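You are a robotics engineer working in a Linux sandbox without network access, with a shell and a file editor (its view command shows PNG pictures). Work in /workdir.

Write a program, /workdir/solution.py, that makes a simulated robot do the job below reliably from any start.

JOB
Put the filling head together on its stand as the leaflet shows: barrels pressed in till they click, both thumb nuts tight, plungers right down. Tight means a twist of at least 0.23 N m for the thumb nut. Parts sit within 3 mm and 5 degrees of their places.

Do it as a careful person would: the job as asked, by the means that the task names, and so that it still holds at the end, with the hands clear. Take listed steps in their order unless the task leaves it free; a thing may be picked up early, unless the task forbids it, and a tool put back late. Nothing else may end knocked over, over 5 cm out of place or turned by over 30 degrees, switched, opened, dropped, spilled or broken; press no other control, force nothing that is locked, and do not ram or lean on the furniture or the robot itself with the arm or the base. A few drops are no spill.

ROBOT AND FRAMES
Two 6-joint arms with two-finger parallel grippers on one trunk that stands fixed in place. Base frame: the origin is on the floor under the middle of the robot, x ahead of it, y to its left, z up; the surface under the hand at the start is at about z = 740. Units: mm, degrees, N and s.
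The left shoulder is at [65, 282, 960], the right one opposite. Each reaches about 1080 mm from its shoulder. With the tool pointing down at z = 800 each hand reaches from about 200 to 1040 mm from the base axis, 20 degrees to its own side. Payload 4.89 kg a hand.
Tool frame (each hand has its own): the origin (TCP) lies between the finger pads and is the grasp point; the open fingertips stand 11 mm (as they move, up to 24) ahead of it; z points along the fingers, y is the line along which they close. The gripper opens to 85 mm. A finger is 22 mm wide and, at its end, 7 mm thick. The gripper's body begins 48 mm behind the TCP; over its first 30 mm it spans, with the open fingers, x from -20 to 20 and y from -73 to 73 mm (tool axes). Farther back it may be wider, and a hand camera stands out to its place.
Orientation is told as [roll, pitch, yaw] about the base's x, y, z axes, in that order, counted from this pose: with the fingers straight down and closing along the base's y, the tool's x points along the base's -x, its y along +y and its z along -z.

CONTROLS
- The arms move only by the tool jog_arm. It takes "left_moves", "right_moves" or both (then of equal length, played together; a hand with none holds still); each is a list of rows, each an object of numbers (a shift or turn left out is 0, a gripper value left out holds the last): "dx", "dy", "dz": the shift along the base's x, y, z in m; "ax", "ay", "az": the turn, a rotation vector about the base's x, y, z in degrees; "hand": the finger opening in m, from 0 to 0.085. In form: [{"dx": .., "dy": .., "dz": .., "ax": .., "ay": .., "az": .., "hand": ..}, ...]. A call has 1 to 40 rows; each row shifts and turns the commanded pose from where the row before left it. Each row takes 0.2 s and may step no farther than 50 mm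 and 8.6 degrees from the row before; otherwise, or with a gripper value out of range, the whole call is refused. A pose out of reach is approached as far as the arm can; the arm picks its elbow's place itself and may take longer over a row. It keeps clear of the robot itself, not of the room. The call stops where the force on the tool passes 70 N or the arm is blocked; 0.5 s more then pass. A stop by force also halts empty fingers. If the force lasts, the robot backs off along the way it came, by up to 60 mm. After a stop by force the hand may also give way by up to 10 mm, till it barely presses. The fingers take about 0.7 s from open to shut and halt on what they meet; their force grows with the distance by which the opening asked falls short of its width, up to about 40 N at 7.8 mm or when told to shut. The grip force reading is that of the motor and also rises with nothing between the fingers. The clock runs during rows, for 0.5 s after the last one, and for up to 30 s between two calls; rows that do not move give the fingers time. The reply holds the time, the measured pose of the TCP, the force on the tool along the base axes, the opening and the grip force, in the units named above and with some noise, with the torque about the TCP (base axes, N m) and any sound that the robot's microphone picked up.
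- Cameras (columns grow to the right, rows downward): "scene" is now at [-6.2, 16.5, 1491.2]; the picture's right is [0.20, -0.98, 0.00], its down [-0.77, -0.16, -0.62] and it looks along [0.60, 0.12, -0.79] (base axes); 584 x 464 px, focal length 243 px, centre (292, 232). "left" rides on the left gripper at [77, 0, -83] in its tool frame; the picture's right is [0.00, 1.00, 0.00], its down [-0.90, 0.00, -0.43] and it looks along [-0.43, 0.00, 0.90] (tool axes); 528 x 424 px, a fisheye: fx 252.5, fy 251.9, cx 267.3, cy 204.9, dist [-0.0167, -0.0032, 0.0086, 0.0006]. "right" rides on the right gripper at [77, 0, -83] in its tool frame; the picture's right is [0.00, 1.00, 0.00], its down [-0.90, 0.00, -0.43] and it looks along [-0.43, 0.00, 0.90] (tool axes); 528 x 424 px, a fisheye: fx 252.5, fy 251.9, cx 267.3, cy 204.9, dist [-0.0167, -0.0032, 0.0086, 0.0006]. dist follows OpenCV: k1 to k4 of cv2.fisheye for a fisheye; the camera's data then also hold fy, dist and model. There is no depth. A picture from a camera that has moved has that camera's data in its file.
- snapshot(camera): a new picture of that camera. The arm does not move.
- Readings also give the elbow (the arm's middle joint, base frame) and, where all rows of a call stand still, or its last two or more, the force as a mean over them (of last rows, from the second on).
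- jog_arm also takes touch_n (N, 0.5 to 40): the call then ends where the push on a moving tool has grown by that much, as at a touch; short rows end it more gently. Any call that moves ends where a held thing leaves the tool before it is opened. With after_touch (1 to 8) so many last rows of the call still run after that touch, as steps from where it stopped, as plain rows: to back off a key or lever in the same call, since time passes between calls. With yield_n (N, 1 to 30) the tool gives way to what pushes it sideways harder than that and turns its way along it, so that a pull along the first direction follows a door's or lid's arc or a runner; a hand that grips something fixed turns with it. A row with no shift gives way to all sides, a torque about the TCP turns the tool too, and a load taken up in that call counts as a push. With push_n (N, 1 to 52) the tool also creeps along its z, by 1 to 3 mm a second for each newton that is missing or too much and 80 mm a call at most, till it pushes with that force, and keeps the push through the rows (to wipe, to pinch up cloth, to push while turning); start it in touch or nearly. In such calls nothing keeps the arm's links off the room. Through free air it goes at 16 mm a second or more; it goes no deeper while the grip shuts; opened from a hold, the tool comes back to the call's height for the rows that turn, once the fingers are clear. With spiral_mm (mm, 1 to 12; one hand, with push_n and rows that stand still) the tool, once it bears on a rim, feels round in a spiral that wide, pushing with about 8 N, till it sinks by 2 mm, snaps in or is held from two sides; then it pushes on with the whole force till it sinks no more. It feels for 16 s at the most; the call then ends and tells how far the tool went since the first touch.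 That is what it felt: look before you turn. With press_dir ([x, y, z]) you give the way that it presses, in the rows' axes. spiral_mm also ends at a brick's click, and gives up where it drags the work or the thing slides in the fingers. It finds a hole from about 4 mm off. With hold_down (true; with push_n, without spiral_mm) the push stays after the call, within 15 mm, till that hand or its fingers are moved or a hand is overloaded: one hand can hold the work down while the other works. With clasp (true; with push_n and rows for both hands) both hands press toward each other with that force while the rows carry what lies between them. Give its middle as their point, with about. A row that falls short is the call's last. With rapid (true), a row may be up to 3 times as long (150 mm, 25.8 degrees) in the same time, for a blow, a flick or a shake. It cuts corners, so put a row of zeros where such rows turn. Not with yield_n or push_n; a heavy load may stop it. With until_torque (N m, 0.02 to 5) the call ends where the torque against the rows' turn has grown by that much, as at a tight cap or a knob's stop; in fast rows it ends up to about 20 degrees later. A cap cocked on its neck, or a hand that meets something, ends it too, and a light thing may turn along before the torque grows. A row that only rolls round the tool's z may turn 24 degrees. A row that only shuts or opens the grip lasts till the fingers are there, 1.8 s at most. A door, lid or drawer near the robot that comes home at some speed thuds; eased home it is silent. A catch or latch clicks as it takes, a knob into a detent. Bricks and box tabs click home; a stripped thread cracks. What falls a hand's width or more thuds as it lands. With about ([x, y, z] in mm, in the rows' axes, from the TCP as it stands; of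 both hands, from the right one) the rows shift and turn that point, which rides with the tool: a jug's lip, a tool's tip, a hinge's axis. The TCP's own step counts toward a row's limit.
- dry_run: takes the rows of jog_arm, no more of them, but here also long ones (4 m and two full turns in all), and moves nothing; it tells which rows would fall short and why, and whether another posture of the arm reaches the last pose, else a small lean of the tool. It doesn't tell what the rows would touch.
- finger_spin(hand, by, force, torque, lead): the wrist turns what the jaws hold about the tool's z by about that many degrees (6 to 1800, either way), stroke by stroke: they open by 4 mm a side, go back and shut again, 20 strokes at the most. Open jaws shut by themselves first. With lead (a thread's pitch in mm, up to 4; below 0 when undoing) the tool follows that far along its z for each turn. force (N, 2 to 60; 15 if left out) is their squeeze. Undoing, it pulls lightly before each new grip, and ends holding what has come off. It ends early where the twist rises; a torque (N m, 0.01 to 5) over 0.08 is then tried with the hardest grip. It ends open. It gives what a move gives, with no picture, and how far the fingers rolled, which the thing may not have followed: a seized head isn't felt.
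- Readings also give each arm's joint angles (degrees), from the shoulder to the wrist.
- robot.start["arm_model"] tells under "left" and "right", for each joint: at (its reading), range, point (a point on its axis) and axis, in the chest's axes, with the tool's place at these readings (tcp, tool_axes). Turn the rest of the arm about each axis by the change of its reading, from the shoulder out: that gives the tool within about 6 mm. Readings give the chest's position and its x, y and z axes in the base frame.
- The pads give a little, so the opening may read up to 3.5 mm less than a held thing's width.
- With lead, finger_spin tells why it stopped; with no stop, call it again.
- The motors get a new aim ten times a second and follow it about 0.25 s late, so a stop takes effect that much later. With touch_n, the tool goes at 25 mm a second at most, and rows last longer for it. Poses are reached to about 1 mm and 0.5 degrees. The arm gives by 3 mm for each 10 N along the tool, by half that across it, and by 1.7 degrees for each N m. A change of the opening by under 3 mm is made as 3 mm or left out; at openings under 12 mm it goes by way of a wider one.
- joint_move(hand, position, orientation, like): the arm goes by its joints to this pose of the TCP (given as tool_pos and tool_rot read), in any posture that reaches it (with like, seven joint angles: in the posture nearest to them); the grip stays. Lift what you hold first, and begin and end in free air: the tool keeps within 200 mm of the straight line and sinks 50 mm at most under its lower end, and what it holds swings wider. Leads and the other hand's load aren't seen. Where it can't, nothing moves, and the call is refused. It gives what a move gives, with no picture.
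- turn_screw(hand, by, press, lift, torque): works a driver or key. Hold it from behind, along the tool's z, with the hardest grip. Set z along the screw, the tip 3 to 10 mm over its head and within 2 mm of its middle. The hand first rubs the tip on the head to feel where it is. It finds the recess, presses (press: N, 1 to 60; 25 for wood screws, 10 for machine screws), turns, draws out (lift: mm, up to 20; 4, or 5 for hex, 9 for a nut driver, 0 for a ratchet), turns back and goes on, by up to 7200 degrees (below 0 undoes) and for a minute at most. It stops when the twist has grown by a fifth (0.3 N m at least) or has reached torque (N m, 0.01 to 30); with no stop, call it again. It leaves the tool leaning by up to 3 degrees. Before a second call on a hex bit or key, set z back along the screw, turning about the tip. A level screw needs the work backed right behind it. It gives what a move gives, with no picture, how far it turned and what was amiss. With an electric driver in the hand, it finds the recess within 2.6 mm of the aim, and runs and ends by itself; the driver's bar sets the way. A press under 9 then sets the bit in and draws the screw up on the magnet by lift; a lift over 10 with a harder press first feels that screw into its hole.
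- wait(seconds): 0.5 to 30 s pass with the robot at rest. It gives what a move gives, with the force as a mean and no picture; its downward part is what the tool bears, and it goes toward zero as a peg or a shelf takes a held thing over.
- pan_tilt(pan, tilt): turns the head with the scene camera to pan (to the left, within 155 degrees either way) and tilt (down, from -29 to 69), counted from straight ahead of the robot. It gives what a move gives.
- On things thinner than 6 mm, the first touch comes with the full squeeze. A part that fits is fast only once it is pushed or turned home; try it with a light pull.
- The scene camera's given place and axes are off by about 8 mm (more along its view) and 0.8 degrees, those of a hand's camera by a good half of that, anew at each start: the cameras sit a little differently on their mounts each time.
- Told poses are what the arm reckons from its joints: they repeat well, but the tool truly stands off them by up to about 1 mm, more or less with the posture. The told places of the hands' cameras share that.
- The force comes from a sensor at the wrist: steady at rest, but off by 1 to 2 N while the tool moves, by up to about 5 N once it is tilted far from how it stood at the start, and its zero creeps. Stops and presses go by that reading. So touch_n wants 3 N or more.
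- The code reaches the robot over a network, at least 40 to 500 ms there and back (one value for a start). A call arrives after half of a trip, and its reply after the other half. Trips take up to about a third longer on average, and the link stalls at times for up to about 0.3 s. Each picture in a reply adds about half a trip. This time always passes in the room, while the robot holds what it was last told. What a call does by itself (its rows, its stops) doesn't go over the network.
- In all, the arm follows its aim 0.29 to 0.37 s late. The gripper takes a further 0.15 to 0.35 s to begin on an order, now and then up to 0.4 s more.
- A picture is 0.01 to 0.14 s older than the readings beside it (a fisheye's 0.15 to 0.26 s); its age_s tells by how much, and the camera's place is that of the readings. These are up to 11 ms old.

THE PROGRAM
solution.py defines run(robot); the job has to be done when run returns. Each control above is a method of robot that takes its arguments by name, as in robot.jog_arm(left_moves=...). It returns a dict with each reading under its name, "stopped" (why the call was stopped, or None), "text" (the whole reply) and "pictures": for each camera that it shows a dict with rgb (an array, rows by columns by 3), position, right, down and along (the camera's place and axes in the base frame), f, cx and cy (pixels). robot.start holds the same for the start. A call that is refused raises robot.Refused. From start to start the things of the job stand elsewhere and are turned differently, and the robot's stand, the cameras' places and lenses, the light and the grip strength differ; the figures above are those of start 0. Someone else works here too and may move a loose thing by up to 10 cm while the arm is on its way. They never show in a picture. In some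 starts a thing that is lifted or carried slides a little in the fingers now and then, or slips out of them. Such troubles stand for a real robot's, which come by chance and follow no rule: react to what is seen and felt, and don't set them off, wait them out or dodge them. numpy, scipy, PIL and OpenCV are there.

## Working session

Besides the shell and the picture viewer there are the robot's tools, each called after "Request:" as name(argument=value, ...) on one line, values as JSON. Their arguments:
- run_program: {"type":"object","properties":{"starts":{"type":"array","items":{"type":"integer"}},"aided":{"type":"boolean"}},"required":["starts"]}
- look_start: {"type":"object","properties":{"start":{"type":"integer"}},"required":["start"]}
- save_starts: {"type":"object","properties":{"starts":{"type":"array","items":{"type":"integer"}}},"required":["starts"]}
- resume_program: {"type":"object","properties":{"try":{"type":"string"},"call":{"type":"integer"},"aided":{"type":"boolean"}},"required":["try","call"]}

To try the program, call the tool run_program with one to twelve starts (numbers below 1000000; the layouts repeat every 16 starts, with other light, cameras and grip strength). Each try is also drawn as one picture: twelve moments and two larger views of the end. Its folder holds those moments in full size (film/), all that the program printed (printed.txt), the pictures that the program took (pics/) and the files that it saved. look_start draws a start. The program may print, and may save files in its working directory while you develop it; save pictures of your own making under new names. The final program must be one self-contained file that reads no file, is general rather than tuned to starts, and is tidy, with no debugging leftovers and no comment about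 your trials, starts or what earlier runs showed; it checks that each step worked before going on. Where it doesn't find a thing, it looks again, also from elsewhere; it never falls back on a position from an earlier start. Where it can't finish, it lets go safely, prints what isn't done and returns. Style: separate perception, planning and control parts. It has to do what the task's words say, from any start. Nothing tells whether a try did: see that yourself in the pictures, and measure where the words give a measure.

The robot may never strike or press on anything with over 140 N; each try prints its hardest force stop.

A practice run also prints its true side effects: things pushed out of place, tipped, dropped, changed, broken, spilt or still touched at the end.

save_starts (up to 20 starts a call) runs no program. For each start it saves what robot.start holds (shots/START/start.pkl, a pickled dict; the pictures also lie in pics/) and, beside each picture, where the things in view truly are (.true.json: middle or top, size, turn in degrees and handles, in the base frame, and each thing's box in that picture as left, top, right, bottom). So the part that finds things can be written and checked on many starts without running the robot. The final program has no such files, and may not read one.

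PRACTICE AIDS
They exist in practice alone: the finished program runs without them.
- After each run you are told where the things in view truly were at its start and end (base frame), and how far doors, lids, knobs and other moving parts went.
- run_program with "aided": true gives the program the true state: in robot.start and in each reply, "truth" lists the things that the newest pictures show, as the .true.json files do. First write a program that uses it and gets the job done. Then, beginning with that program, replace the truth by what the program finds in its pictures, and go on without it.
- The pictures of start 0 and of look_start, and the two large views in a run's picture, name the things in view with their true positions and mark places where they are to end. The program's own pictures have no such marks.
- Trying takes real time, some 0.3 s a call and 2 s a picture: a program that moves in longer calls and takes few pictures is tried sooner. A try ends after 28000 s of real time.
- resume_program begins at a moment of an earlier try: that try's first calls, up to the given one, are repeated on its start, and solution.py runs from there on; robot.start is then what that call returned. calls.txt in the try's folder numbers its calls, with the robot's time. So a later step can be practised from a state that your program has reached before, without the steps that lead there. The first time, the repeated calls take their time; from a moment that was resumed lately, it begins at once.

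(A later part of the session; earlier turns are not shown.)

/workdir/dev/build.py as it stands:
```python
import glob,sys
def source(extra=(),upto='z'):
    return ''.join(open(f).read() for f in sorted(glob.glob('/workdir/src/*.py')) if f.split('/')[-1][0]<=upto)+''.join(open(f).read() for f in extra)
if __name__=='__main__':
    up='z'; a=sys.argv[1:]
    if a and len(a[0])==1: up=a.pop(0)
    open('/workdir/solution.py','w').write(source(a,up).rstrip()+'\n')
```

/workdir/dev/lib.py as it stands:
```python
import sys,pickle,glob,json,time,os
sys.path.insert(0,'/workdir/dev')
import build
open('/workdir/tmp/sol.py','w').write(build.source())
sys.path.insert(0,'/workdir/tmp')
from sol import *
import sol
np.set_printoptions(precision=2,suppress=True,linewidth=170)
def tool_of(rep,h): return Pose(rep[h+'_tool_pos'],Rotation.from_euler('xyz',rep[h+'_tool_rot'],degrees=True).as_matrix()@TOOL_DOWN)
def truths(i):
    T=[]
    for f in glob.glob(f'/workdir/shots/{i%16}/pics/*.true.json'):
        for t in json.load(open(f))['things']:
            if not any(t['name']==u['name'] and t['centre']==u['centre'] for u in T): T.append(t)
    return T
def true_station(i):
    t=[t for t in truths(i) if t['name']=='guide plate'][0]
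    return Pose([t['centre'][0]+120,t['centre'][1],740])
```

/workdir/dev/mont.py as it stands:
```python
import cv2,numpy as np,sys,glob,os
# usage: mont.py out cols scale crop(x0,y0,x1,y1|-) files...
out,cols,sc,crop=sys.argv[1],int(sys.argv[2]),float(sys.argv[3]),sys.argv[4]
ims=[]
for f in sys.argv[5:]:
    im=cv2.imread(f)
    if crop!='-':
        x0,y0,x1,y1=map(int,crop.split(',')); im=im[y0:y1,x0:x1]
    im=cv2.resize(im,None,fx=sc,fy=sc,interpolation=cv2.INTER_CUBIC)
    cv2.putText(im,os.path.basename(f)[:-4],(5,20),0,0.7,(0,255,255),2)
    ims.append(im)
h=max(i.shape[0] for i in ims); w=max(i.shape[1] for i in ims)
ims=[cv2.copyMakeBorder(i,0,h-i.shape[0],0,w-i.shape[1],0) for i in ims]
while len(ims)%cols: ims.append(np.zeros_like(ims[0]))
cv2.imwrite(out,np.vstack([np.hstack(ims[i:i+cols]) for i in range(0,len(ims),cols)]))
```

Request:
run_program(starts=[0,1,2,3,4,5,6,7], aided=true)

```text
start 0: the program ran to its end; ended at 78 s after 31 calls; force stops 0; side effects: none; picture: runs/009_start0/film.png
truly, at the start (base frame, mm): filling nozzle middle [426.0, 327.0, 754.0], turned 89.0 degrees; dosing plunger middle [634.0, -106.0, 803.0], turned -90.0 degrees; filling nozzle middle [477.0, 228.0, 754.0], turned -102.0 degrees; dosing plunger middle [634.0, -150.0, 803.0], turned -90.0 degrees; filling nozzle middle [715.0, 349.0, 754.0], turned -73.0 degrees; dosing plunger middle [634.0, -194.0, 803.0], turned -90.0 degrees; guide plate middle [504.0, 65.0, 760.0], turned -90.0 degrees; dosing barrel middle [578.0, 367.0, 751.0], turned -150.0 degrees; dosing barrel middle [614.0, 298.0, 755.0], turned 164.0 degrees; dosing barrel middle [662.0, 213.0, 754.0], turned 7.0 degrees; thumb nut middle [418.0, 40.0, 748.0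], turned 92.0 degrees; thumb nut middle [546.0, -166.0, 748.0], turned -134.0 degrees; battery cell middle [629.0, -348.0, 778.0], turned -90.0 degrees; battery cell middle [629.0, -392.0, 778.0], turned -90.0 degrees; cell cover middle [539.0, -370.0, 748.0], turned -90.0 degrees; leaflet middle [878.0, 26.0, 873.0], turned -92.0 degrees
truly, at the end (base frame, mm): filling nozzle middle [426.0, 327.0, 754.0], turned 89.0 degrees; dosing plunger middle [634.0, -106.0, 803.0], turned -90.0 degrees; filling nozzle middle [477.0, 228.0, 754.0], turned -102.0 degrees; dosing plunger middle [634.0, -150.0, 803.0], turned -90.0 degrees; filling nozzle middle [715.0, 349.0, 754.0], turned -73.0 degrees; dosing plunger middle [634.0, -194.0, 803.0], turned -90.0 degrees; guide plate middle [504.0, 65.0, 760.0], turned -90.0 degrees; dosing barrel middle [578.0, 367.0, 751.0], turned -150.0 degrees; dosing barrel middle [614.0, 298.0, 755.0], turned 164.0 degrees; dosing barrel middle [662.0, 213.0, 754.0], turned 7.0 degrees; thumb nut middle [418.0, 40.0, 748.0], turned 92.0 degrees; thumb nut middle [546.0, -166.0, 748.0], turned -134.0 degrees; vaporiser body middle [569.0, -540.0, 778.0], turned -90.0 degrees; cell cover middle [539.0, -370.0, 748.0], turned -90.0 degrees; battery cell middle [629.0, -392.0, 778.0], turned -90.0 degrees; battery cell middle [629.0, -348.0, 778.0], turned -90.0 degrees

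start 1: the program ran to its end; ended at 73 s after 31 calls; force stops 0; side effects: none; picture: runs/009_start1/film.png
truly, at the start (base frame, mm): filling nozzle middle [717.0, 156.0, 754.0], turned -160.0 degrees; dosing plunger middle [634.0, -156.0, 803.0], turned -90.0 degrees; filling nozzle middle [622.0, 177.0, 751.0], turned 40.0 degrees; dosing plunger middle [634.0, -200.0, 803.0], turned -90.0 degrees; filling nozzle middle [432.0, 219.0, 754.0], turned 89.0 degrees; dosing plunger middle [634.0, -244.0, 803.0], turned -90.0 degrees; guide plate middle [504.0, 15.0, 760.0], turned -90.0 degrees; dosing barrel middle [680.0, 279.0, 752.0], turned -31.0 degrees; dosing barrel middle [689.0, 212.0, 751.0], turned 42.0 degrees; dosing barrel middle [717.0, 99.0, 751.0], turned 82.0 degrees; thumb nut middle [546.0, -165.0, 748.0], turned -55.0 degrees; thumb nut middle [425.0, -168.0, 748.0], turned 41.0 degrees; battery cell middle [629.0, -398.0, 778.0], turned -90.0 degrees; battery cell middle [629.0, -442.0, 778.0], turned -90.0 degrees; cell cover middle [539.0, -420.0, 748.0], turned -90.0 degrees; leaflet middle [877.0, -16.0, 873.0], turned -91.0 degrees
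truly, at the end (base frame, mm): filling nozzle middle [717.0, 156.0, 754.0], turned -160.0 degrees; dosing plunger middle [634.0, -156.0, 803.0], turned -90.0 degrees; filling nozzle middle [622.0, 177.0, 751.0], turned 40.0 degrees; dosing plunger middle [634.0, -200.0, 803.0], turned -90.0 degrees; filling nozzle middle [432.0, 219.0, 754.0], turned 89.0 degrees; dosing plunger middle [634.0, -244.0, 803.0], turned -90.0 degrees; guide plate middle [504.0, 15.0, 760.0], turned -90.0 degrees; dosing barrel middle [680.0, 279.0, 752.0], turned -31.0 degrees; dosing barrel middle [689.0, 212.0, 751.0], turned 42.0 degrees; dosing barrel middle [717.0, 99.0, 751.0], turned 82.0 degrees; thumb nut middle [546.0, -165.0, 748.0], turned -55.0 degrees; thumb nut middle [425.0, -168.0, 748.0], turned 41.0 degrees; cell cover middle [539.0, -420.0, 748.0], turned -90.0 degrees; vaporiser body middle [569.0, -590.0, 778.0], turned -90.0 degrees; battery cell middle [629.0, -442.0, 778.0], turned -90.0 degrees; battery cell middle [629.0, -398.0, 778.0], turned -90.0 degrees

start 2: the program ran to its end; ended at 73 s after 29 calls; force stops 0; side effects: none; picture: runs/009_start2/film.png
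truly, at the start (base frame, mm): filling nozzle middle [534.0, 107.0, 754.0], turned 71.0 degrees; dosing plunger middle [734.0, -156.0, 803.0], turned -90.0 degrees; filling nozzle middle [651.0, 106.0, 754.0], turned 101.0 degrees; dosing plunger middle [734.0, -200.0, 803.0], turned -90.0 degrees; filling nozzle middle [465.0, -66.0, 754.0], turned 31.0 degrees; dosing plunger middle [734.0, -244.0, 803.0], turned -90.0 degrees; guide plate middle [604.0, 15.0, 760.0], turned -90.0 degrees; dosing barrel middle [730.0, 314.0, 754.0], turned 130.0 degrees; dosing barrel middle [878.0, 270.0, 751.0], turned -29.0 degrees; dosing barrel middle [691.0, 195.0, 751.0], turned -11.0 degrees; thumb nut middle [654.0, -213.0, 748.0], turned 122.0 degrees; thumb nut middle [515.0, -316.0, 748.0], turned -122.0 degrees; cell cover middle [639.0, -420.0, 748.0], turned -90.0 degrees; battery cell middle [729.0, -398.0, 778.0], turned -90.0 degrees; battery cell middle [729.0, -442.0, 778.0], turned -90.0 degrees
truly, at the end (base frame, mm): filling nozzle middle [534.0, 107.0, 754.0], turned 71.0 degrees; dosing plunger middle [734.0, -156.0, 803.0], turned -90.0 degrees; filling nozzle middle [651.0, 106.0, 754.0], turned 101.0 degrees; dosing plunger middle [734.0, -200.0, 803.0], turned -90.0 degrees; filling nozzle middle [465.0, -66.0, 754.0], turned 31.0 degrees; dosing plunger middle [734.0, -244.0, 803.0], turned -90.0 degrees; guide plate middle [604.0, 15.0, 760.0], turned -90.0 degrees; dosing barrel middle [730.0, 314.0, 754.0], turned 130.0 degrees; dosing barrel middle [878.0, 270.0, 751.0], turned -29.0 degrees; dosing barrel middle [691.0, 195.0, 751.0], turned -11.0 degrees; thumb nut middle [654.0, -213.0, 748.0], turned 122.0 degrees; thumb nut middle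 [515.0, -316.0, 748.0], turned -122.0 degrees
no path right [ 780.  -40. 1050.]

start 3: the program ran to its end; ended at 65 s after 31 calls; force stops 0; side effects: none; picture: runs/009_start3/film.png
truly, at the start (base frame, mm): filling nozzle middle [578.0, 280.0, 750.0], turned 157.0 degrees; dosing plunger middle [634.0, -156.0, 803.0], turned -90.0 degrees; filling nozzle middle [413.0, 159.0, 754.0], turned -99.0 degrees; dosing plunger middle [634.0, -200.0, 803.0], turned -90.0 degrees; filling nozzle middle [534.0, -19.0, 750.0], turned -136.0 degrees; dosing plunger middle [634.0, -244.0, 803.0], turned -90.0 degrees; guide plate middle [504.0, 15.0, 760.0], turned -90.0 degrees; dosing barrel middle [777.0, 271.0, 751.0], turned 119.0 degrees; dosing barrel middle [675.0, 164.0, 753.0], turned -63.0 degrees; dosing barrel middle [730.0, 134.0, 751.0], turned -3.0 degrees; thumb nut middle [589.0, -193.0, 748.0], turned 6.0 degrees; thumb nut middle [499.0, -343.0, 748.0], turned -131.0 degrees; battery cell middle [629.0, -398.0, 778.0], turned -90.0 degrees; leaflet middle [868.0, -5.0, 873.0], turned -87.0 degrees; cell cover middle [539.0, -420.0, 748.0], turned -90.0 degrees; battery cell middle [629.0, -442.0, 778.0], turned -90.0 degrees
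truly, at the end (base frame, mm): filling nozzle middle [578.0, 280.0, 750.0], turned 157.0 degrees; dosing plunger middle [634.0, -156.0, 803.0], turned -90.0 degrees; filling nozzle middle [413.0, 159.0, 754.0], turned -99.0 degrees; dosing plunger middle [634.0, -200.0, 803.0], turned -90.0 degrees; filling nozzle middle [534.0, -19.0, 750.0], turned -136.0 degrees; dosing plunger middle [634.0, -244.0, 803.0], turned -90.0 degrees; guide plate middle [504.0, 15.0, 760.0], turned -90.0 degrees; dosing barrel middle [777.0, 271.0, 751.0], turned 119.0 degrees; dosing barrel middle [675.0, 164.0, 753.0], turned -63.0 degrees; dosing barrel middle [730.0, 134.0, 751.0], turned -3.0 degrees; thumb nut middle [589.0, -193.0, 748.0], turned 6.0 degrees; thumb nut middle [499.0, -343.0, 748.0], turned -131.0 degrees; cell cover middle [539.0, -420.0, 748.0], turned -90.0 degrees; vaporiser body middle [569.0, -590.0, 778.0], turned -90.0 degrees; battery cell middle [629.0, -442.0, 778.0], turned -90.0 degrees; battery cell middle [629.0, -398.0, 778.0], turned -90.0 degrees

start 4: the program ran to its end; ended at 75 s after 31 calls; force stops 0; side effects: none; picture: runs/009_start4/film.png
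truly, at the start (base frame, mm): filling nozzle middle [417.0, 246.0, 754.0], turned -8.0 degrees; dosing plunger middle [684.0, -206.0, 803.0], turned -90.0 degrees; filling nozzle middle [787.0, 73.0, 754.0], turned 85.0 degrees; dosing plunger middle [684.0, -250.0, 803.0], turned -90.0 degrees; filling nozzle middle [769.0, -161.0, 754.0], turned 68.0 degrees; dosing plunger middle [684.0, -294.0, 803.0], turned -90.0 degrees; guide plate middle [554.0, -35.0, 760.0], turned -90.0 degrees; dosing barrel middle [851.0, 177.0, 751.0], turned -45.0 degrees; dosing barrel middle [684.0, 180.0, 784.0], turned -90.0 degrees; dosing barrel middle [777.0, 126.0, 751.0], turned 78.0 degrees; thumb nut middle [611.0, -131.0, 748.0], turned 168.0 degrees; thumb nut middle [611.0, -245.0, 748.0], turned -116.0 degrees; battery cell middle [679.0, -448.0, 778.0], turned -90.0 degrees
truly, at the end (base frame, mm): filling nozzle middle [417.0, 246.0, 754.0], turned -8.0 degrees; dosing plunger middle [684.0, -206.0, 803.0], turned -90.0 degrees; filling nozzle middle [787.0, 73.0, 754.0], turned 85.0 degrees; dosing plunger middle [684.0, -250.0, 803.0], turned -90.0 degrees; filling nozzle middle [769.0, -161.0, 754.0], turned 68.0 degrees; dosing plunger middle [684.0, -294.0, 803.0], turned -90.0 degrees; guide plate middle [554.0, -35.0, 760.0], turned -90.0 degrees; dosing barrel middle [851.0, 177.0, 751.0], turned -45.0 degrees; dosing barrel middle [684.0, 180.0, 784.0], turned -90.0 degrees; dosing barrel middle [777.0, 126.0, 751.0], turned 78.0 degrees; thumb nut middle [611.0, -131.0, 748.0], turned 168.0 degrees; thumb nut middle [611.0, -245.0, 748.0], turned -116.0 degrees; cell cover middle [589.0, -470.0, 748.0], turned -90.0 degrees

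start 5: the program ran to its end; ended at 65 s after 31 calls; force stops 0; side effects: none; picture: runs/009_start5/film.png
truly, at the start (base frame, mm): filling nozzle middle [768.0, 134.0, 750.0], turned 57.0 degrees; dosing plunger middle [684.0, -206.0, 803.0], turned -90.0 degrees; filling nozzle middle [449.0, 174.0, 754.0], turned -171.0 degrees; dosing plunger middle [684.0, -250.0, 803.0], turned -90.0 degrees; filling nozzle middle [746.0, 194.0, 754.0], turned 68.0 degrees; dosing plunger middle [684.0, -294.0, 803.0], turned -90.0 degrees; guide plate middle [554.0, -35.0, 760.0], turned -90.0 degrees; dosing barrel middle [894.0, 224.0, 751.0], turned -50.0 degrees; dosing barrel middle [650.0, 157.0, 751.0], turned -2.0 degrees; dosing barrel middle [753.0, 106.0, 751.0], turned 51.0 degrees; thumb nut middle [570.0, -187.0, 748.0], turned 164.0 degrees; thumb nut middle [426.0, -197.0, 748.0], turned 175.0 degrees; battery cell middle [679.0, -448.0, 778.0], turned -90.0 degrees; battery cell middle [679.0, -492.0, 778.0], turned -90.0 degrees; cell cover middle [589.0, -470.0, 748.0], turned -90.0 degrees
truly, at the end (base frame, mm): filling nozzle middle [768.0, 134.0, 750.0], turned 57.0 degrees; dosing plunger middle [684.0, -206.0, 803.0], turned -90.0 degrees; filling nozzle middle [449.0, 174.0, 754.0], turned -171.0 degrees; dosing plunger middle [684.0, -250.0, 803.0], turned -90.0 degrees; filling nozzle middle [746.0, 194.0, 754.0], turned 68.0 degrees; dosing plunger middle [684.0, -294.0, 803.0], turned -90.0 degrees; guide plate middle [554.0, -35.0, 760.0], turned -90.0 degrees; dosing barrel middle [894.0, 224.0, 751.0], turned -50.0 degrees; dosing barrel middle [650.0, 157.0, 751.0], turned -2.0 degrees; dosing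 barrel middle [753.0, 106.0, 751.0], turned 51.0 degrees; thumb nut middle [570.0, -187.0, 748.0], turned 164.0 degrees; thumb nut middle [426.0, -197.0, 748.0], turned 175.0 degrees; cell cover middle [589.0, -470.0, 748.0], turned -90.0 degrees

start 6: the program ran to its end; ended at 76 s after 31 calls; force stops 0; side effects: none; picture: runs/009_start6/film.png
truly, at the start (base frame, mm): filling nozzle middle [795.0, 256.0, 754.0], turned 119.0 degrees; dosing plunger middle [634.0, -106.0, 803.0], turned -90.0 degrees; filling nozzle middle [460.0, 264.0, 754.0], turned 71.0 degrees; dosing plunger middle [634.0, -150.0, 803.0], turned -90.0 degrees; filling nozzle middle [638.0, 389.0, 750.0], turned 109.0 degrees; dosing plunger middle [634.0, -194.0, 803.0], turned -90.0 degrees; guide plate middle [504.0, 65.0, 760.0], turned -90.0 degrees; dosing barrel middle [676.0, 339.0, 751.0], turned 4.0 degrees; dosing barrel middle [689.0, 240.0, 751.0], turned -2.0 degrees; dosing barrel middle [720.0, 205.0, 751.0], turned -17.0 degrees; thumb nut middle [499.0, -96.0, 748.0], turned 40.0 degrees; thumb nut middle [466.0, -176.0, 748.0], turned 23.0 degrees; battery cell middle [629.0, -348.0, 778.0], turned -90.0 degrees; cell cover middle [539.0, -370.0, 748.0], turned -90.0 degrees; battery cell middle [629.0, -392.0, 778.0], turned -90.0 degrees; leaflet middle [859.0, -17.0, 873.0], turned -90.0 degrees
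truly, at the end (base frame, mm): filling nozzle middle [795.0, 256.0, 754.0], turned 119.0 degrees; dosing plunger middle [634.0, -106.0, 803.0], turned -90.0 degrees; filling nozzle middle [460.0, 264.0, 754.0], turned 71.0 degrees; dosing plunger middle [634.0, -150.0, 803.0], turned -90.0 degrees; filling nozzle middle [638.0, 389.0, 750.0], turned 109.0 degrees; dosing plunger middle [634.0, -194.0, 803.0], turned -90.0 degrees; guide plate middle [504.0, 65.0, 760.0], turned -90.0 degrees; dosing barrel middle [676.0, 339.0, 751.0], turned 4.0 degrees; dosing barrel middle [689.0, 240.0, 751.0], turned -2.0 degrees; dosing barrel middle [720.0, 205.0, 751.0], turned -17.0 degrees; thumb nut middle [499.0, -96.0, 748.0], turned 40.0 degrees; thumb nut middle [466.0, -176.0, 748.0], turned 23.0 degrees; vaporiser body middle [569.0, -540.0, 778.0], turned -90.0 degrees; cell cover middle [539.0, -370.0, 748.0], turned -90.0 degrees; battery cell middle [629.0, -392.0, 778.0], turned -90.0 degrees; battery cell middle [629.0, -348.0, 778.0], turned -90.0 degrees

start 7: the program ran to its end; ended at 69 s after 31 calls; force stops 0; side effects: none; picture: runs/009_start7/film.png
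truly, at the start (base frame, mm): filling nozzle middle [773.0, 105.0, 754.0], turned -28.0 degrees; dosing plunger middle [684.0, -206.0, 803.0], turned -90.0 degrees; filling nozzle middle [548.0, 207.0, 754.0], turned 16.0 degrees; dosing plunger middle [684.0, -250.0, 803.0], turned -90.0 degrees; filling nozzle middle [480.0, 147.0, 754.0], turned -107.0 degrees; dosing plunger middle [684.0, -294.0, 803.0], turned -90.0 degrees; guide plate middle [554.0, -35.0, 760.0], turned -90.0 degrees; dosing barrel middle [749.0, 265.0, 751.0], turned -139.0 degrees; dosing barrel middle [768.0, 178.0, 751.0], turned 23.0 degrees; dosing barrel middle [684.0, 136.0, 784.0], turned -90.0 degrees; thumb nut middle [571.0, -190.0, 748.0], turned 100.0 degrees; thumb nut middle [547.0, -335.0, 748.0], turned 21.0 degrees; battery cell middle [679.0, -448.0, 778.0], turned -90.0 degrees
truly, at the end (base frame, mm): filling nozzle middle [773.0, 105.0, 754.0], turned -28.0 degrees; dosing plunger middle [684.0, -206.0, 803.0], turned -90.0 degrees; filling nozzle middle [548.0, 207.0, 754.0], turned 16.0 degrees; dosing plunger middle [684.0, -250.0, 803.0], turned -90.0 degrees; filling nozzle middle [480.0, 147.0, 754.0], turned -107.0 degrees; dosing plunger middle [684.0, -294.0, 803.0], turned -90.0 degrees; guide plate middle [554.0, -35.0, 760.0], turned -90.0 degrees; dosing barrel middle [749.0, 265.0, 751.0], turned -139.0 degrees; dosing barrel middle [768.0, 178.0, 751.0], turned 23.0 degrees; dosing barrel middle [684.0, 136.0, 784.0], turned -90.0 degrees; thumb nut middle [571.0, -190.0, 748.0], turned 100.0 degrees; thumb nut middle [547.0, -335.0, 748.0], turned 21.0 degrees; cell cover middle [589.0, -470.0, 748.0], turned -90.0 degrees
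```

```bash
ls /workdir/runs
```

```text
002_start0
003_start0
004_start0
005_start0
006_start0
007_start0
008_start0
009_start0
009_start1
009_start2
009_start3
009_start4
009_start5
009_start6
009_start7
```

Request:
run_program(starts=[8,9,10,11,12,13,14,15], aided=true)

```text
start 8: the program ran to its end; ended at 64 s after 31 calls; force stops 0; side effects: none; picture: runs/010_start8/film.png
truly, at the start (base frame, mm): filling nozzle middle [427.0, -25.0, 754.0], turned -127.0 degrees; dosing plunger middle [634.0, -206.0, 803.0], turned -90.0 degrees; filling nozzle middle [524.0, 305.0, 754.0], turned -143.0 degrees; dosing plunger middle [634.0, -250.0, 803.0], turned -90.0 degrees; filling nozzle middle [371.0, 131.0, 754.0], turned 176.0 degrees; dosing plunger middle [634.0, -294.0, 803.0], turned -90.0 degrees; guide plate middle [504.0, -35.0, 760.0], turned -90.0 degrees; dosing barrel middle [806.0, 261.0, 751.0], turned 20.0 degrees; dosing barrel middle [715.0, 154.0, 751.0], turned 146.0 degrees; dosing barrel middle [572.0, 168.0, 751.0], turned 3.0 degrees; thumb nut middle [435.0, -173.0, 748.0], turned -145.0 degrees; thumb nut middle [515.0, -240.0, 748.0], turned -134.0 degrees; battery cell middle [629.0, -448.0, 778.0], turned -90.0 degrees; cell cover middle [539.0, -470.0, 748.0], turned -90.0 degrees; battery cell middle [629.0, -492.0, 778.0], turned -90.0 degrees; leaflet middle [849.0, -62.0, 873.0], turned -83.0 degrees
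truly, at the end (base frame, mm): filling nozzle middle [427.0, -25.0, 754.0], turned -127.0 degrees; dosing plunger middle [634.0, -206.0, 803.0], turned -90.0 degrees; filling nozzle middle [524.0, 305.0, 754.0], turned -143.0 degrees; dosing plunger middle [634.0, -250.0, 803.0], turned -90.0 degrees; filling nozzle middle [371.0, 131.0, 754.0], turned 176.0 degrees; dosing plunger middle [634.0, -294.0, 803.0], turned -90.0 degrees; guide plate middle [504.0, -35.0, 760.0], turned -90.0 degrees; dosing barrel middle [806.0, 261.0, 751.0], turned 20.0 degrees; dosing barrel middle [715.0, 154.0, 751.0], turned 146.0 degrees; dosing barrel middle [572.0, 168.0, 751.0], turned 3.0 degrees; thumb nut middle [435.0, -173.0, 748.0], turned -145.0 degrees; thumb nut middle [515.0, -240.0, 748.0], turned -134.0 degrees; cell cover middle [539.0, -470.0, 748.0], turned -90.0 degrees; battery cell middle [629.0, -492.0, 778.0], turned -90.0 degrees; battery cell middle [629.0, -448.0, 778.0], turned -90.0 degrees; vaporiser body middle [569.0, -640.0, 778.0], turned -90.0 degrees

start 9: the program ran to its end; ended at 62 s after 29 calls; force stops 0; side effects: none; picture: runs/010_start9/film.png
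truly, at the start (base frame, mm): filling nozzle middle [888.0, 83.0, 754.0], turned -58.0 degrees; dosing plunger middle [684.0, -256.0, 803.0], turned -90.0 degrees; filling nozzle middle [546.0, 124.0, 754.0], turned -130.0 degrees; dosing plunger middle [684.0, -300.0, 803.0], turned -90.0 degrees; filling nozzle middle [480.0, -62.0, 754.0], turned 104.0 degrees; dosing plunger middle [684.0, -344.0, 803.0], turned -90.0 degrees; guide plate middle [554.0, -85.0, 760.0], turned -90.0 degrees; dosing barrel middle [869.0, 175.0, 751.0], turned -142.0 degrees; dosing barrel middle [678.0, 201.0, 755.0], turned -53.0 degrees; dosing barrel middle [661.0, 63.0, 755.0], turned 159.0 degrees; thumb nut middle [483.0, -126.0, 748.0], turned -171.0 degrees; thumb nut middle [605.0, -354.0, 748.0], turned 18.0 degrees; leaflet middle [854.0, -214.0, 873.0], turned -97.0 degrees; battery cell middle [679.0, -498.0, 778.0], turned -90.0 degrees; battery cell middle [679.0, -542.0, 778.0], turned -90.0 degrees; cell cover middle [589.0, -520.0, 748.0], turned -90.0 degrees
truly, at the end (base frame, mm): filling nozzle middle [888.0, 83.0, 754.0], turned -58.0 degrees; dosing plunger middle [684.0, -256.0, 803.0], turned -90.0 degrees; filling nozzle middle [546.0, 124.0, 754.0], turned -130.0 degrees; dosing plunger middle [684.0, -300.0, 803.0], turned -90.0 degrees; filling nozzle middle [480.0, -62.0, 754.0], turned 104.0 degrees; dosing plunger middle [684.0, -344.0, 803.0], turned -90.0 degrees; guide plate middle [554.0, -85.0, 760.0], turned -90.0 degrees; dosing barrel middle [869.0, 175.0, 751.0], turned -142.0 degrees; dosing barrel middle [678.0, 201.0, 755.0], turned -53.0 degrees; dosing barrel middle [661.0, 63.0, 755.0], turned 159.0 degrees; thumb nut middle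 [483.0, -126.0, 748.0], turned -171.0 degrees; thumb nut middle [605.0, -354.0, 748.0], turned 18.0 degrees; cell cover middle [589.0, -520.0, 748.0], turned -90.0 degrees
no path left [ 740.  -20. 1050.]

start 10: the program ran to its end; ended at 67 s after 29 calls; force stops 0; side effects: none; picture: runs/010_start10/film.png
truly, at the start (base frame, mm): filling nozzle middle [526.0, 153.0, 754.0], turned 156.0 degrees; dosing plunger middle [734.0, -156.0, 803.0], turned -90.0 degrees; filling nozzle middle [674.0, 9.0, 754.0], turned 51.0 degrees; dosing plunger middle [734.0, -200.0, 803.0], turned -90.0 degrees; filling nozzle middle [596.0, 365.0, 754.0], turned 95.0 degrees; dosing plunger middle [734.0, -244.0, 803.0], turned -90.0 degrees; guide plate middle [604.0, 15.0, 760.0], turned -90.0 degrees; dosing barrel middle [842.0, 331.0, 751.0], turned -69.0 degrees; dosing barrel middle [829.0, 244.0, 751.0], turned -69.0 degrees; dosing barrel middle [802.0, 163.0, 751.0], turned 156.0 degrees; thumb nut middle [797.0, -145.0, 748.0], turned 108.0 degrees; thumb nut middle [545.0, -207.0, 748.0], turned -134.0 degrees
truly, at the end (base frame, mm): filling nozzle middle [526.0, 153.0, 754.0], turned 156.0 degrees; dosing plunger middle [734.0, -156.0, 803.0], turned -90.0 degrees; filling nozzle middle [674.0, 9.0, 754.0], turned 51.0 degrees; dosing plunger middle [734.0, -200.0, 803.0], turned -90.0 degrees; filling nozzle middle [596.0, 365.0, 754.0], turned 95.0 degrees; dosing plunger middle [734.0, -244.0, 803.0], turned -90.0 degrees; guide plate middle [604.0, 15.0, 760.0], turned -90.0 degrees; dosing barrel middle [842.0, 331.0, 751.0], turned -69.0 degrees; dosing barrel middle [829.0, 244.0, 751.0], turned -69.0 degrees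; dosing barrel middle [802.0, 163.0, 751.0], turned 156.0 degrees; thumb nut middle [797.0, -145.0, 748.0], turned 108.0 degrees; thumb nut middle [545.0, -207.0, 748.0], turned -134.0 degrees
no path right [ 785.  -45. 1050.]

start 11: the program ran to its end; ended at 74 s after 31 calls; force stops 0; side effects: none; picture: runs/010_start11/film.png
truly, at the start (base frame, mm): filling nozzle middle [786.0, 300.0, 754.0], turned 89.0 degrees; dosing plunger middle [684.0, -206.0, 803.0], turned -90.0 degrees; filling nozzle middle [473.0, 183.0, 754.0], turned 76.0 degrees; dosing plunger middle [684.0, -250.0, 803.0], turned -90.0 degrees; filling nozzle middle [630.0, -183.0, 750.0], turned -146.0 degrees; dosing plunger middle [684.0, -294.0, 803.0], turned -90.0 degrees; guide plate middle [554.0, -35.0, 760.0], turned -90.0 degrees; dosing barrel middle [632.0, 317.0, 751.0], turned -31.0 degrees; dosing barrel middle [768.0, 212.0, 751.0], turned -31.0 degrees; dosing barrel middle [730.0, 94.0, 753.0], turned 54.0 degrees; thumb nut middle [624.0, -224.0, 748.0], turned 163.0 degrees; thumb nut middle [513.0, -335.0, 748.0], turned 11.0 degrees; battery cell middle [679.0, -448.0, 778.0], turned -90.0 degrees; cell cover middle [589.0, -470.0, 748.0], turned -90.0 degrees; battery cell middle [679.0, -492.0, 778.0], turned -90.0 degrees; leaflet middle [897.0, -76.0, 873.0], turned -87.0 degrees
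truly, at the end (base frame, mm): filling nozzle middle [786.0, 300.0, 754.0], turned 89.0 degrees; dosing plunger middle [684.0, -206.0, 803.0], turned -90.0 degrees; filling nozzle middle [473.0, 183.0, 754.0], turned 76.0 degrees; dosing plunger middle [684.0, -250.0, 803.0], turned -90.0 degrees; filling nozzle middle [630.0, -183.0, 750.0], turned -146.0 degrees; dosing plunger middle [684.0, -294.0, 803.0], turned -90.0 degrees; guide plate middle [554.0, -35.0, 760.0], turned -90.0 degrees; dosing barrel middle [632.0, 317.0, 751.0], turned -31.0 degrees; dosing barrel middle [768.0, 212.0, 751.0], turned -31.0 degrees; dosing barrel middle [730.0, 94.0, 753.0], turned 54.0 degrees; thumb nut middle [624.0, -224.0, 748.0], turned 163.0 degrees; thumb nut middle [513.0, -335.0, 748.0], turned 11.0 degrees; cell cover middle [589.0, -470.0, 748.0], turned -90.0 degrees

start 12: the program ran to its end; ended at 64 s after 31 calls; force stops 0; side effects: none; picture: runs/010_start12/film.png
truly, at the start (base frame, mm): filling nozzle middle [762.0, 184.0, 754.0], turned 161.0 degrees; dosing plunger middle [684.0, -106.0, 803.0], turned -90.0 degrees; filling nozzle middle [720.0, 404.0, 754.0], turned -8.0 degrees; dosing plunger middle [684.0, -150.0, 803.0], turned -90.0 degrees; filling nozzle middle [558.0, 251.0, 754.0], turned -75.0 degrees; dosing plunger middle [684.0, -194.0, 803.0], turned -90.0 degrees; guide plate middle [554.0, 65.0, 760.0], turned -90.0 degrees; dosing barrel middle [592.0, 406.0, 751.0], turned 61.0 degrees; dosing barrel middle [776.0, 283.0, 751.0], turned -54.0 degrees; dosing barrel middle [658.0, 195.0, 751.0], turned 81.0 degrees; thumb nut middle [450.0, -6.0, 748.0], turned -4.0 degrees; thumb nut middle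 [582.0, -221.0, 748.0], turned -56.0 degrees; battery cell middle [679.0, -348.0, 778.0], turned -90.0 degrees; cell cover middle [589.0, -370.0, 748.0], turned -90.0 degrees; battery cell middle [679.0, -392.0, 778.0], turned -90.0 degrees
truly, at the end (base frame, mm): filling nozzle middle [762.0, 184.0, 754.0], turned 161.0 degrees; dosing plunger middle [684.0, -106.0, 803.0], turned -90.0 degrees; filling nozzle middle [720.0, 404.0, 754.0], turned -8.0 degrees; dosing plunger middle [684.0, -150.0, 803.0], turned -90.0 degrees; filling nozzle middle [558.0, 251.0, 754.0], turned -75.0 degrees; dosing plunger middle [684.0, -194.0, 803.0], turned -90.0 degrees; guide plate middle [554.0, 65.0, 760.0], turned -90.0 degrees; dosing barrel middle [592.0, 406.0, 751.0], turned 61.0 degrees; dosing barrel middle [776.0, 283.0, 751.0], turned -54.0 degrees; dosing barrel middle [658.0, 195.0, 751.0], turned 81.0 degrees; thumb nut middle [450.0, -6.0, 748.0], turned -4.0 degrees; thumb nut middle [582.0, -221.0, 748.0], turned -56.0 degrees; vaporiser body middle [619.0, -540.0, 778.0], turned -90.0 degrees; cell cover middle [589.0, -370.0, 748.0], turned -90.0 degrees

start 13: the program ran to its end; ended at 65 s after 29 calls; force stops 0; side effects: none; picture: runs/010_start13/film.png
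truly, at the start (base frame, mm): filling nozzle middle [760.0, 294.0, 754.0], turned 133.0 degrees; dosing plunger middle [734.0, -256.0, 803.0], turned -90.0 degrees; filling nozzle middle [823.0, -124.0, 754.0], turned 166.0 degrees; dosing plunger middle [734.0, -300.0, 803.0], turned -90.0 degrees; filling nozzle middle [495.0, 135.0, 754.0], turned -51.0 degrees; dosing plunger middle [734.0, -344.0, 803.0], turned -90.0 degrees; guide plate middle [604.0, -85.0, 760.0], turned -90.0 degrees; dosing barrel middle [794.0, 244.0, 751.0], turned -121.0 degrees; dosing barrel middle [806.0, 138.0, 751.0], turned -117.0 degrees; dosing barrel middle [741.0, 67.0, 755.0], turned 109.0 degrees; thumb nut middle [557.0, -245.0, 748.0], turned 44.0 degrees; thumb nut middle [612.0, -285.0, 748.0], turned -127.0 degrees
truly, at the end (base frame, mm): filling nozzle middle [760.0, 294.0, 754.0], turned 133.0 degrees; dosing plunger middle [734.0, -256.0, 803.0], turned -90.0 degrees; filling nozzle middle [823.0, -124.0, 754.0], turned 166.0 degrees; dosing plunger middle [734.0, -300.0, 803.0], turned -90.0 degrees; filling nozzle middle [495.0, 135.0, 754.0], turned -51.0 degrees; dosing plunger middle [734.0, -344.0, 803.0], turned -90.0 degrees; guide plate middle [604.0, -85.0, 760.0], turned -90.0 degrees; dosing barrel middle [794.0, 244.0, 751.0], turned -121.0 degrees; dosing barrel middle [806.0, 138.0, 751.0], turned -117.0 degrees; dosing barrel middle [741.0, 67.0, 755.0], turned 109.0 degrees; thumb nut middle [557.0, -245.0, 748.0], turned 44.0 degrees; thumb nut middle [612.0, -285.0, 748.0], turned -127.0 degrees
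no path left [ 785.  -30. 1050.]

start 14: the program ran to its end; ended at 62 s after 29 calls; force stops 0; side effects: none; picture: runs/010_start14/film.png
truly, at the start (base frame, mm): filling nozzle middle [828.0, 11.0, 754.0], turned -152.0 degrees; dosing plunger middle [734.0, -256.0, 803.0], turned -90.0 degrees; filling nozzle middle [439.0, 49.0, 754.0], turned 129.0 degrees; dosing plunger middle [734.0, -300.0, 803.0], turned -90.0 degrees; filling nozzle middle [774.0, 284.0, 754.0], turned -33.0 degrees; dosing plunger middle [734.0, -344.0, 803.0], turned -90.0 degrees; guide plate middle [604.0, -85.0, 760.0], turned -90.0 degrees; dosing barrel middle [639.0, 259.0, 751.0], turned 135.0 degrees; dosing barrel middle [818.0, 93.0, 751.0], turned 159.0 degrees; dosing barrel middle [691.0, 84.0, 751.0], turned -22.0 degrees; thumb nut middle [656.0, -284.0, 748.0], turned 109.0 degrees; thumb nut middle [667.0, -371.0, 748.0], turned 6.0 degrees; battery cell middle [729.0, -498.0, 778.0], turned -90.0 degrees; battery cell middle [729.0, -542.0, 778.0], turned -90.0 degrees; cell cover middle [639.0, -520.0, 748.0], turned -90.0 degrees; vaporiser body middle [669.0, -690.0, 778.0], turned -90.0 degrees
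truly, at the end (base frame, mm): filling nozzle middle [828.0, 11.0, 754.0], turned -152.0 degrees; dosing plunger middle [734.0, -256.0, 803.0], turned -90.0 degrees; filling nozzle middle [439.0, 49.0, 754.0], turned 129.0 degrees; dosing plunger middle [734.0, -300.0, 803.0], turned -90.0 degrees; filling nozzle middle [774.0, 284.0, 754.0], turned -33.0 degrees; dosing plunger middle [734.0, -344.0, 803.0], turned -90.0 degrees; guide plate middle [604.0, -85.0, 760.0], turned -90.0 degrees; dosing barrel middle [639.0, 259.0, 751.0], turned 135.0 degrees; dosing barrel middle [818.0, 93.0, 751.0], turned 159.0 degrees; dosing barrel middle [691.0, 84.0, 751.0], turned -22.0 degrees; thumb nut middle [656.0, -284.0, 748.0], turned 109.0 degrees; thumb nut middle [667.0, -371.0, 748.0], turned 6.0 degrees
no path left [ 785.  -20. 1050.]

start 15: the program ran to its end; ended at 66 s after 31 calls; force stops 0; side effects: none; picture: runs/010_start15/film.png
truly, at the start (base frame, mm): filling nozzle middle [728.0, 99.0, 754.0], turned -44.0 degrees; dosing plunger middle [634.0, -156.0, 803.0], turned -90.0 degrees; filling nozzle middle [709.0, -6.0, 754.0], turned -69.0 degrees; dosing plunger middle [634.0, -200.0, 803.0], turned -90.0 degrees; filling nozzle middle [436.0, 135.0, 754.0], turned -62.0 degrees; dosing plunger middle [634.0, -244.0, 803.0], turned -90.0 degrees; guide plate middle [504.0, 15.0, 760.0], turned -90.0 degrees; dosing barrel middle [776.0, 324.0, 751.0], turned 82.0 degrees; dosing barrel middle [714.0, 253.0, 751.0], turned -170.0 degrees; dosing barrel middle [700.0, 181.0, 751.0], turned 129.0 degrees; thumb nut middle [486.0, -141.0, 748.0], turned -32.0 degrees; thumb nut middle [727.0, -251.0, 748.0],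 turned 175.0 degrees; battery cell middle [629.0, -398.0, 778.0], turned -90.0 degrees; cell cover middle [539.0, -420.0, 748.0], turned -90.0 degrees; battery cell middle [629.0, -442.0, 778.0], turned -90.0 degrees
truly, at the end (base frame, mm): filling nozzle middle [728.0, 99.0, 754.0], turned -44.0 degrees; dosing plunger middle [634.0, -156.0, 803.0], turned -90.0 degrees; filling nozzle middle [709.0, -6.0, 754.0], turned -69.0 degrees; dosing plunger middle [634.0, -200.0, 803.0], turned -90.0 degrees; filling nozzle middle [436.0, 135.0, 754.0], turned -62.0 degrees; dosing plunger middle [634.0, -244.0, 803.0], turned -90.0 degrees; guide plate middle [504.0, 15.0, 760.0], turned -90.0 degrees; dosing barrel middle [776.0, 324.0, 751.0], turned 82.0 degrees; dosing barrel middle [714.0, 253.0, 751.0], turned -170.0 degrees; dosing barrel middle [700.0, 181.0, 751.0], turned 129.0 degrees; thumb nut middle [486.0, -141.0, 748.0], turned -32.0 degrees; thumb nut middle [727.0, -251.0, 748.0], turned 175.0 degrees; cell cover middle [539.0, -420.0, 748.0], turned -90.0 degrees; vaporiser body middle [569.0, -590.0, 778.0], turned -90.0 degrees; battery cell middle [629.0, -442.0, 778.0], turned -90.0 degrees; battery cell middle [629.0, -398.0, 778.0], turned -90.0 degrees
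```

```bash
cd /workdir
python3 dev/mont.py tmp/a.png 4 0.95 - $(ls runs/010_start10/pics/*.png | grep -v 000_)
```

```text
(no output)
```

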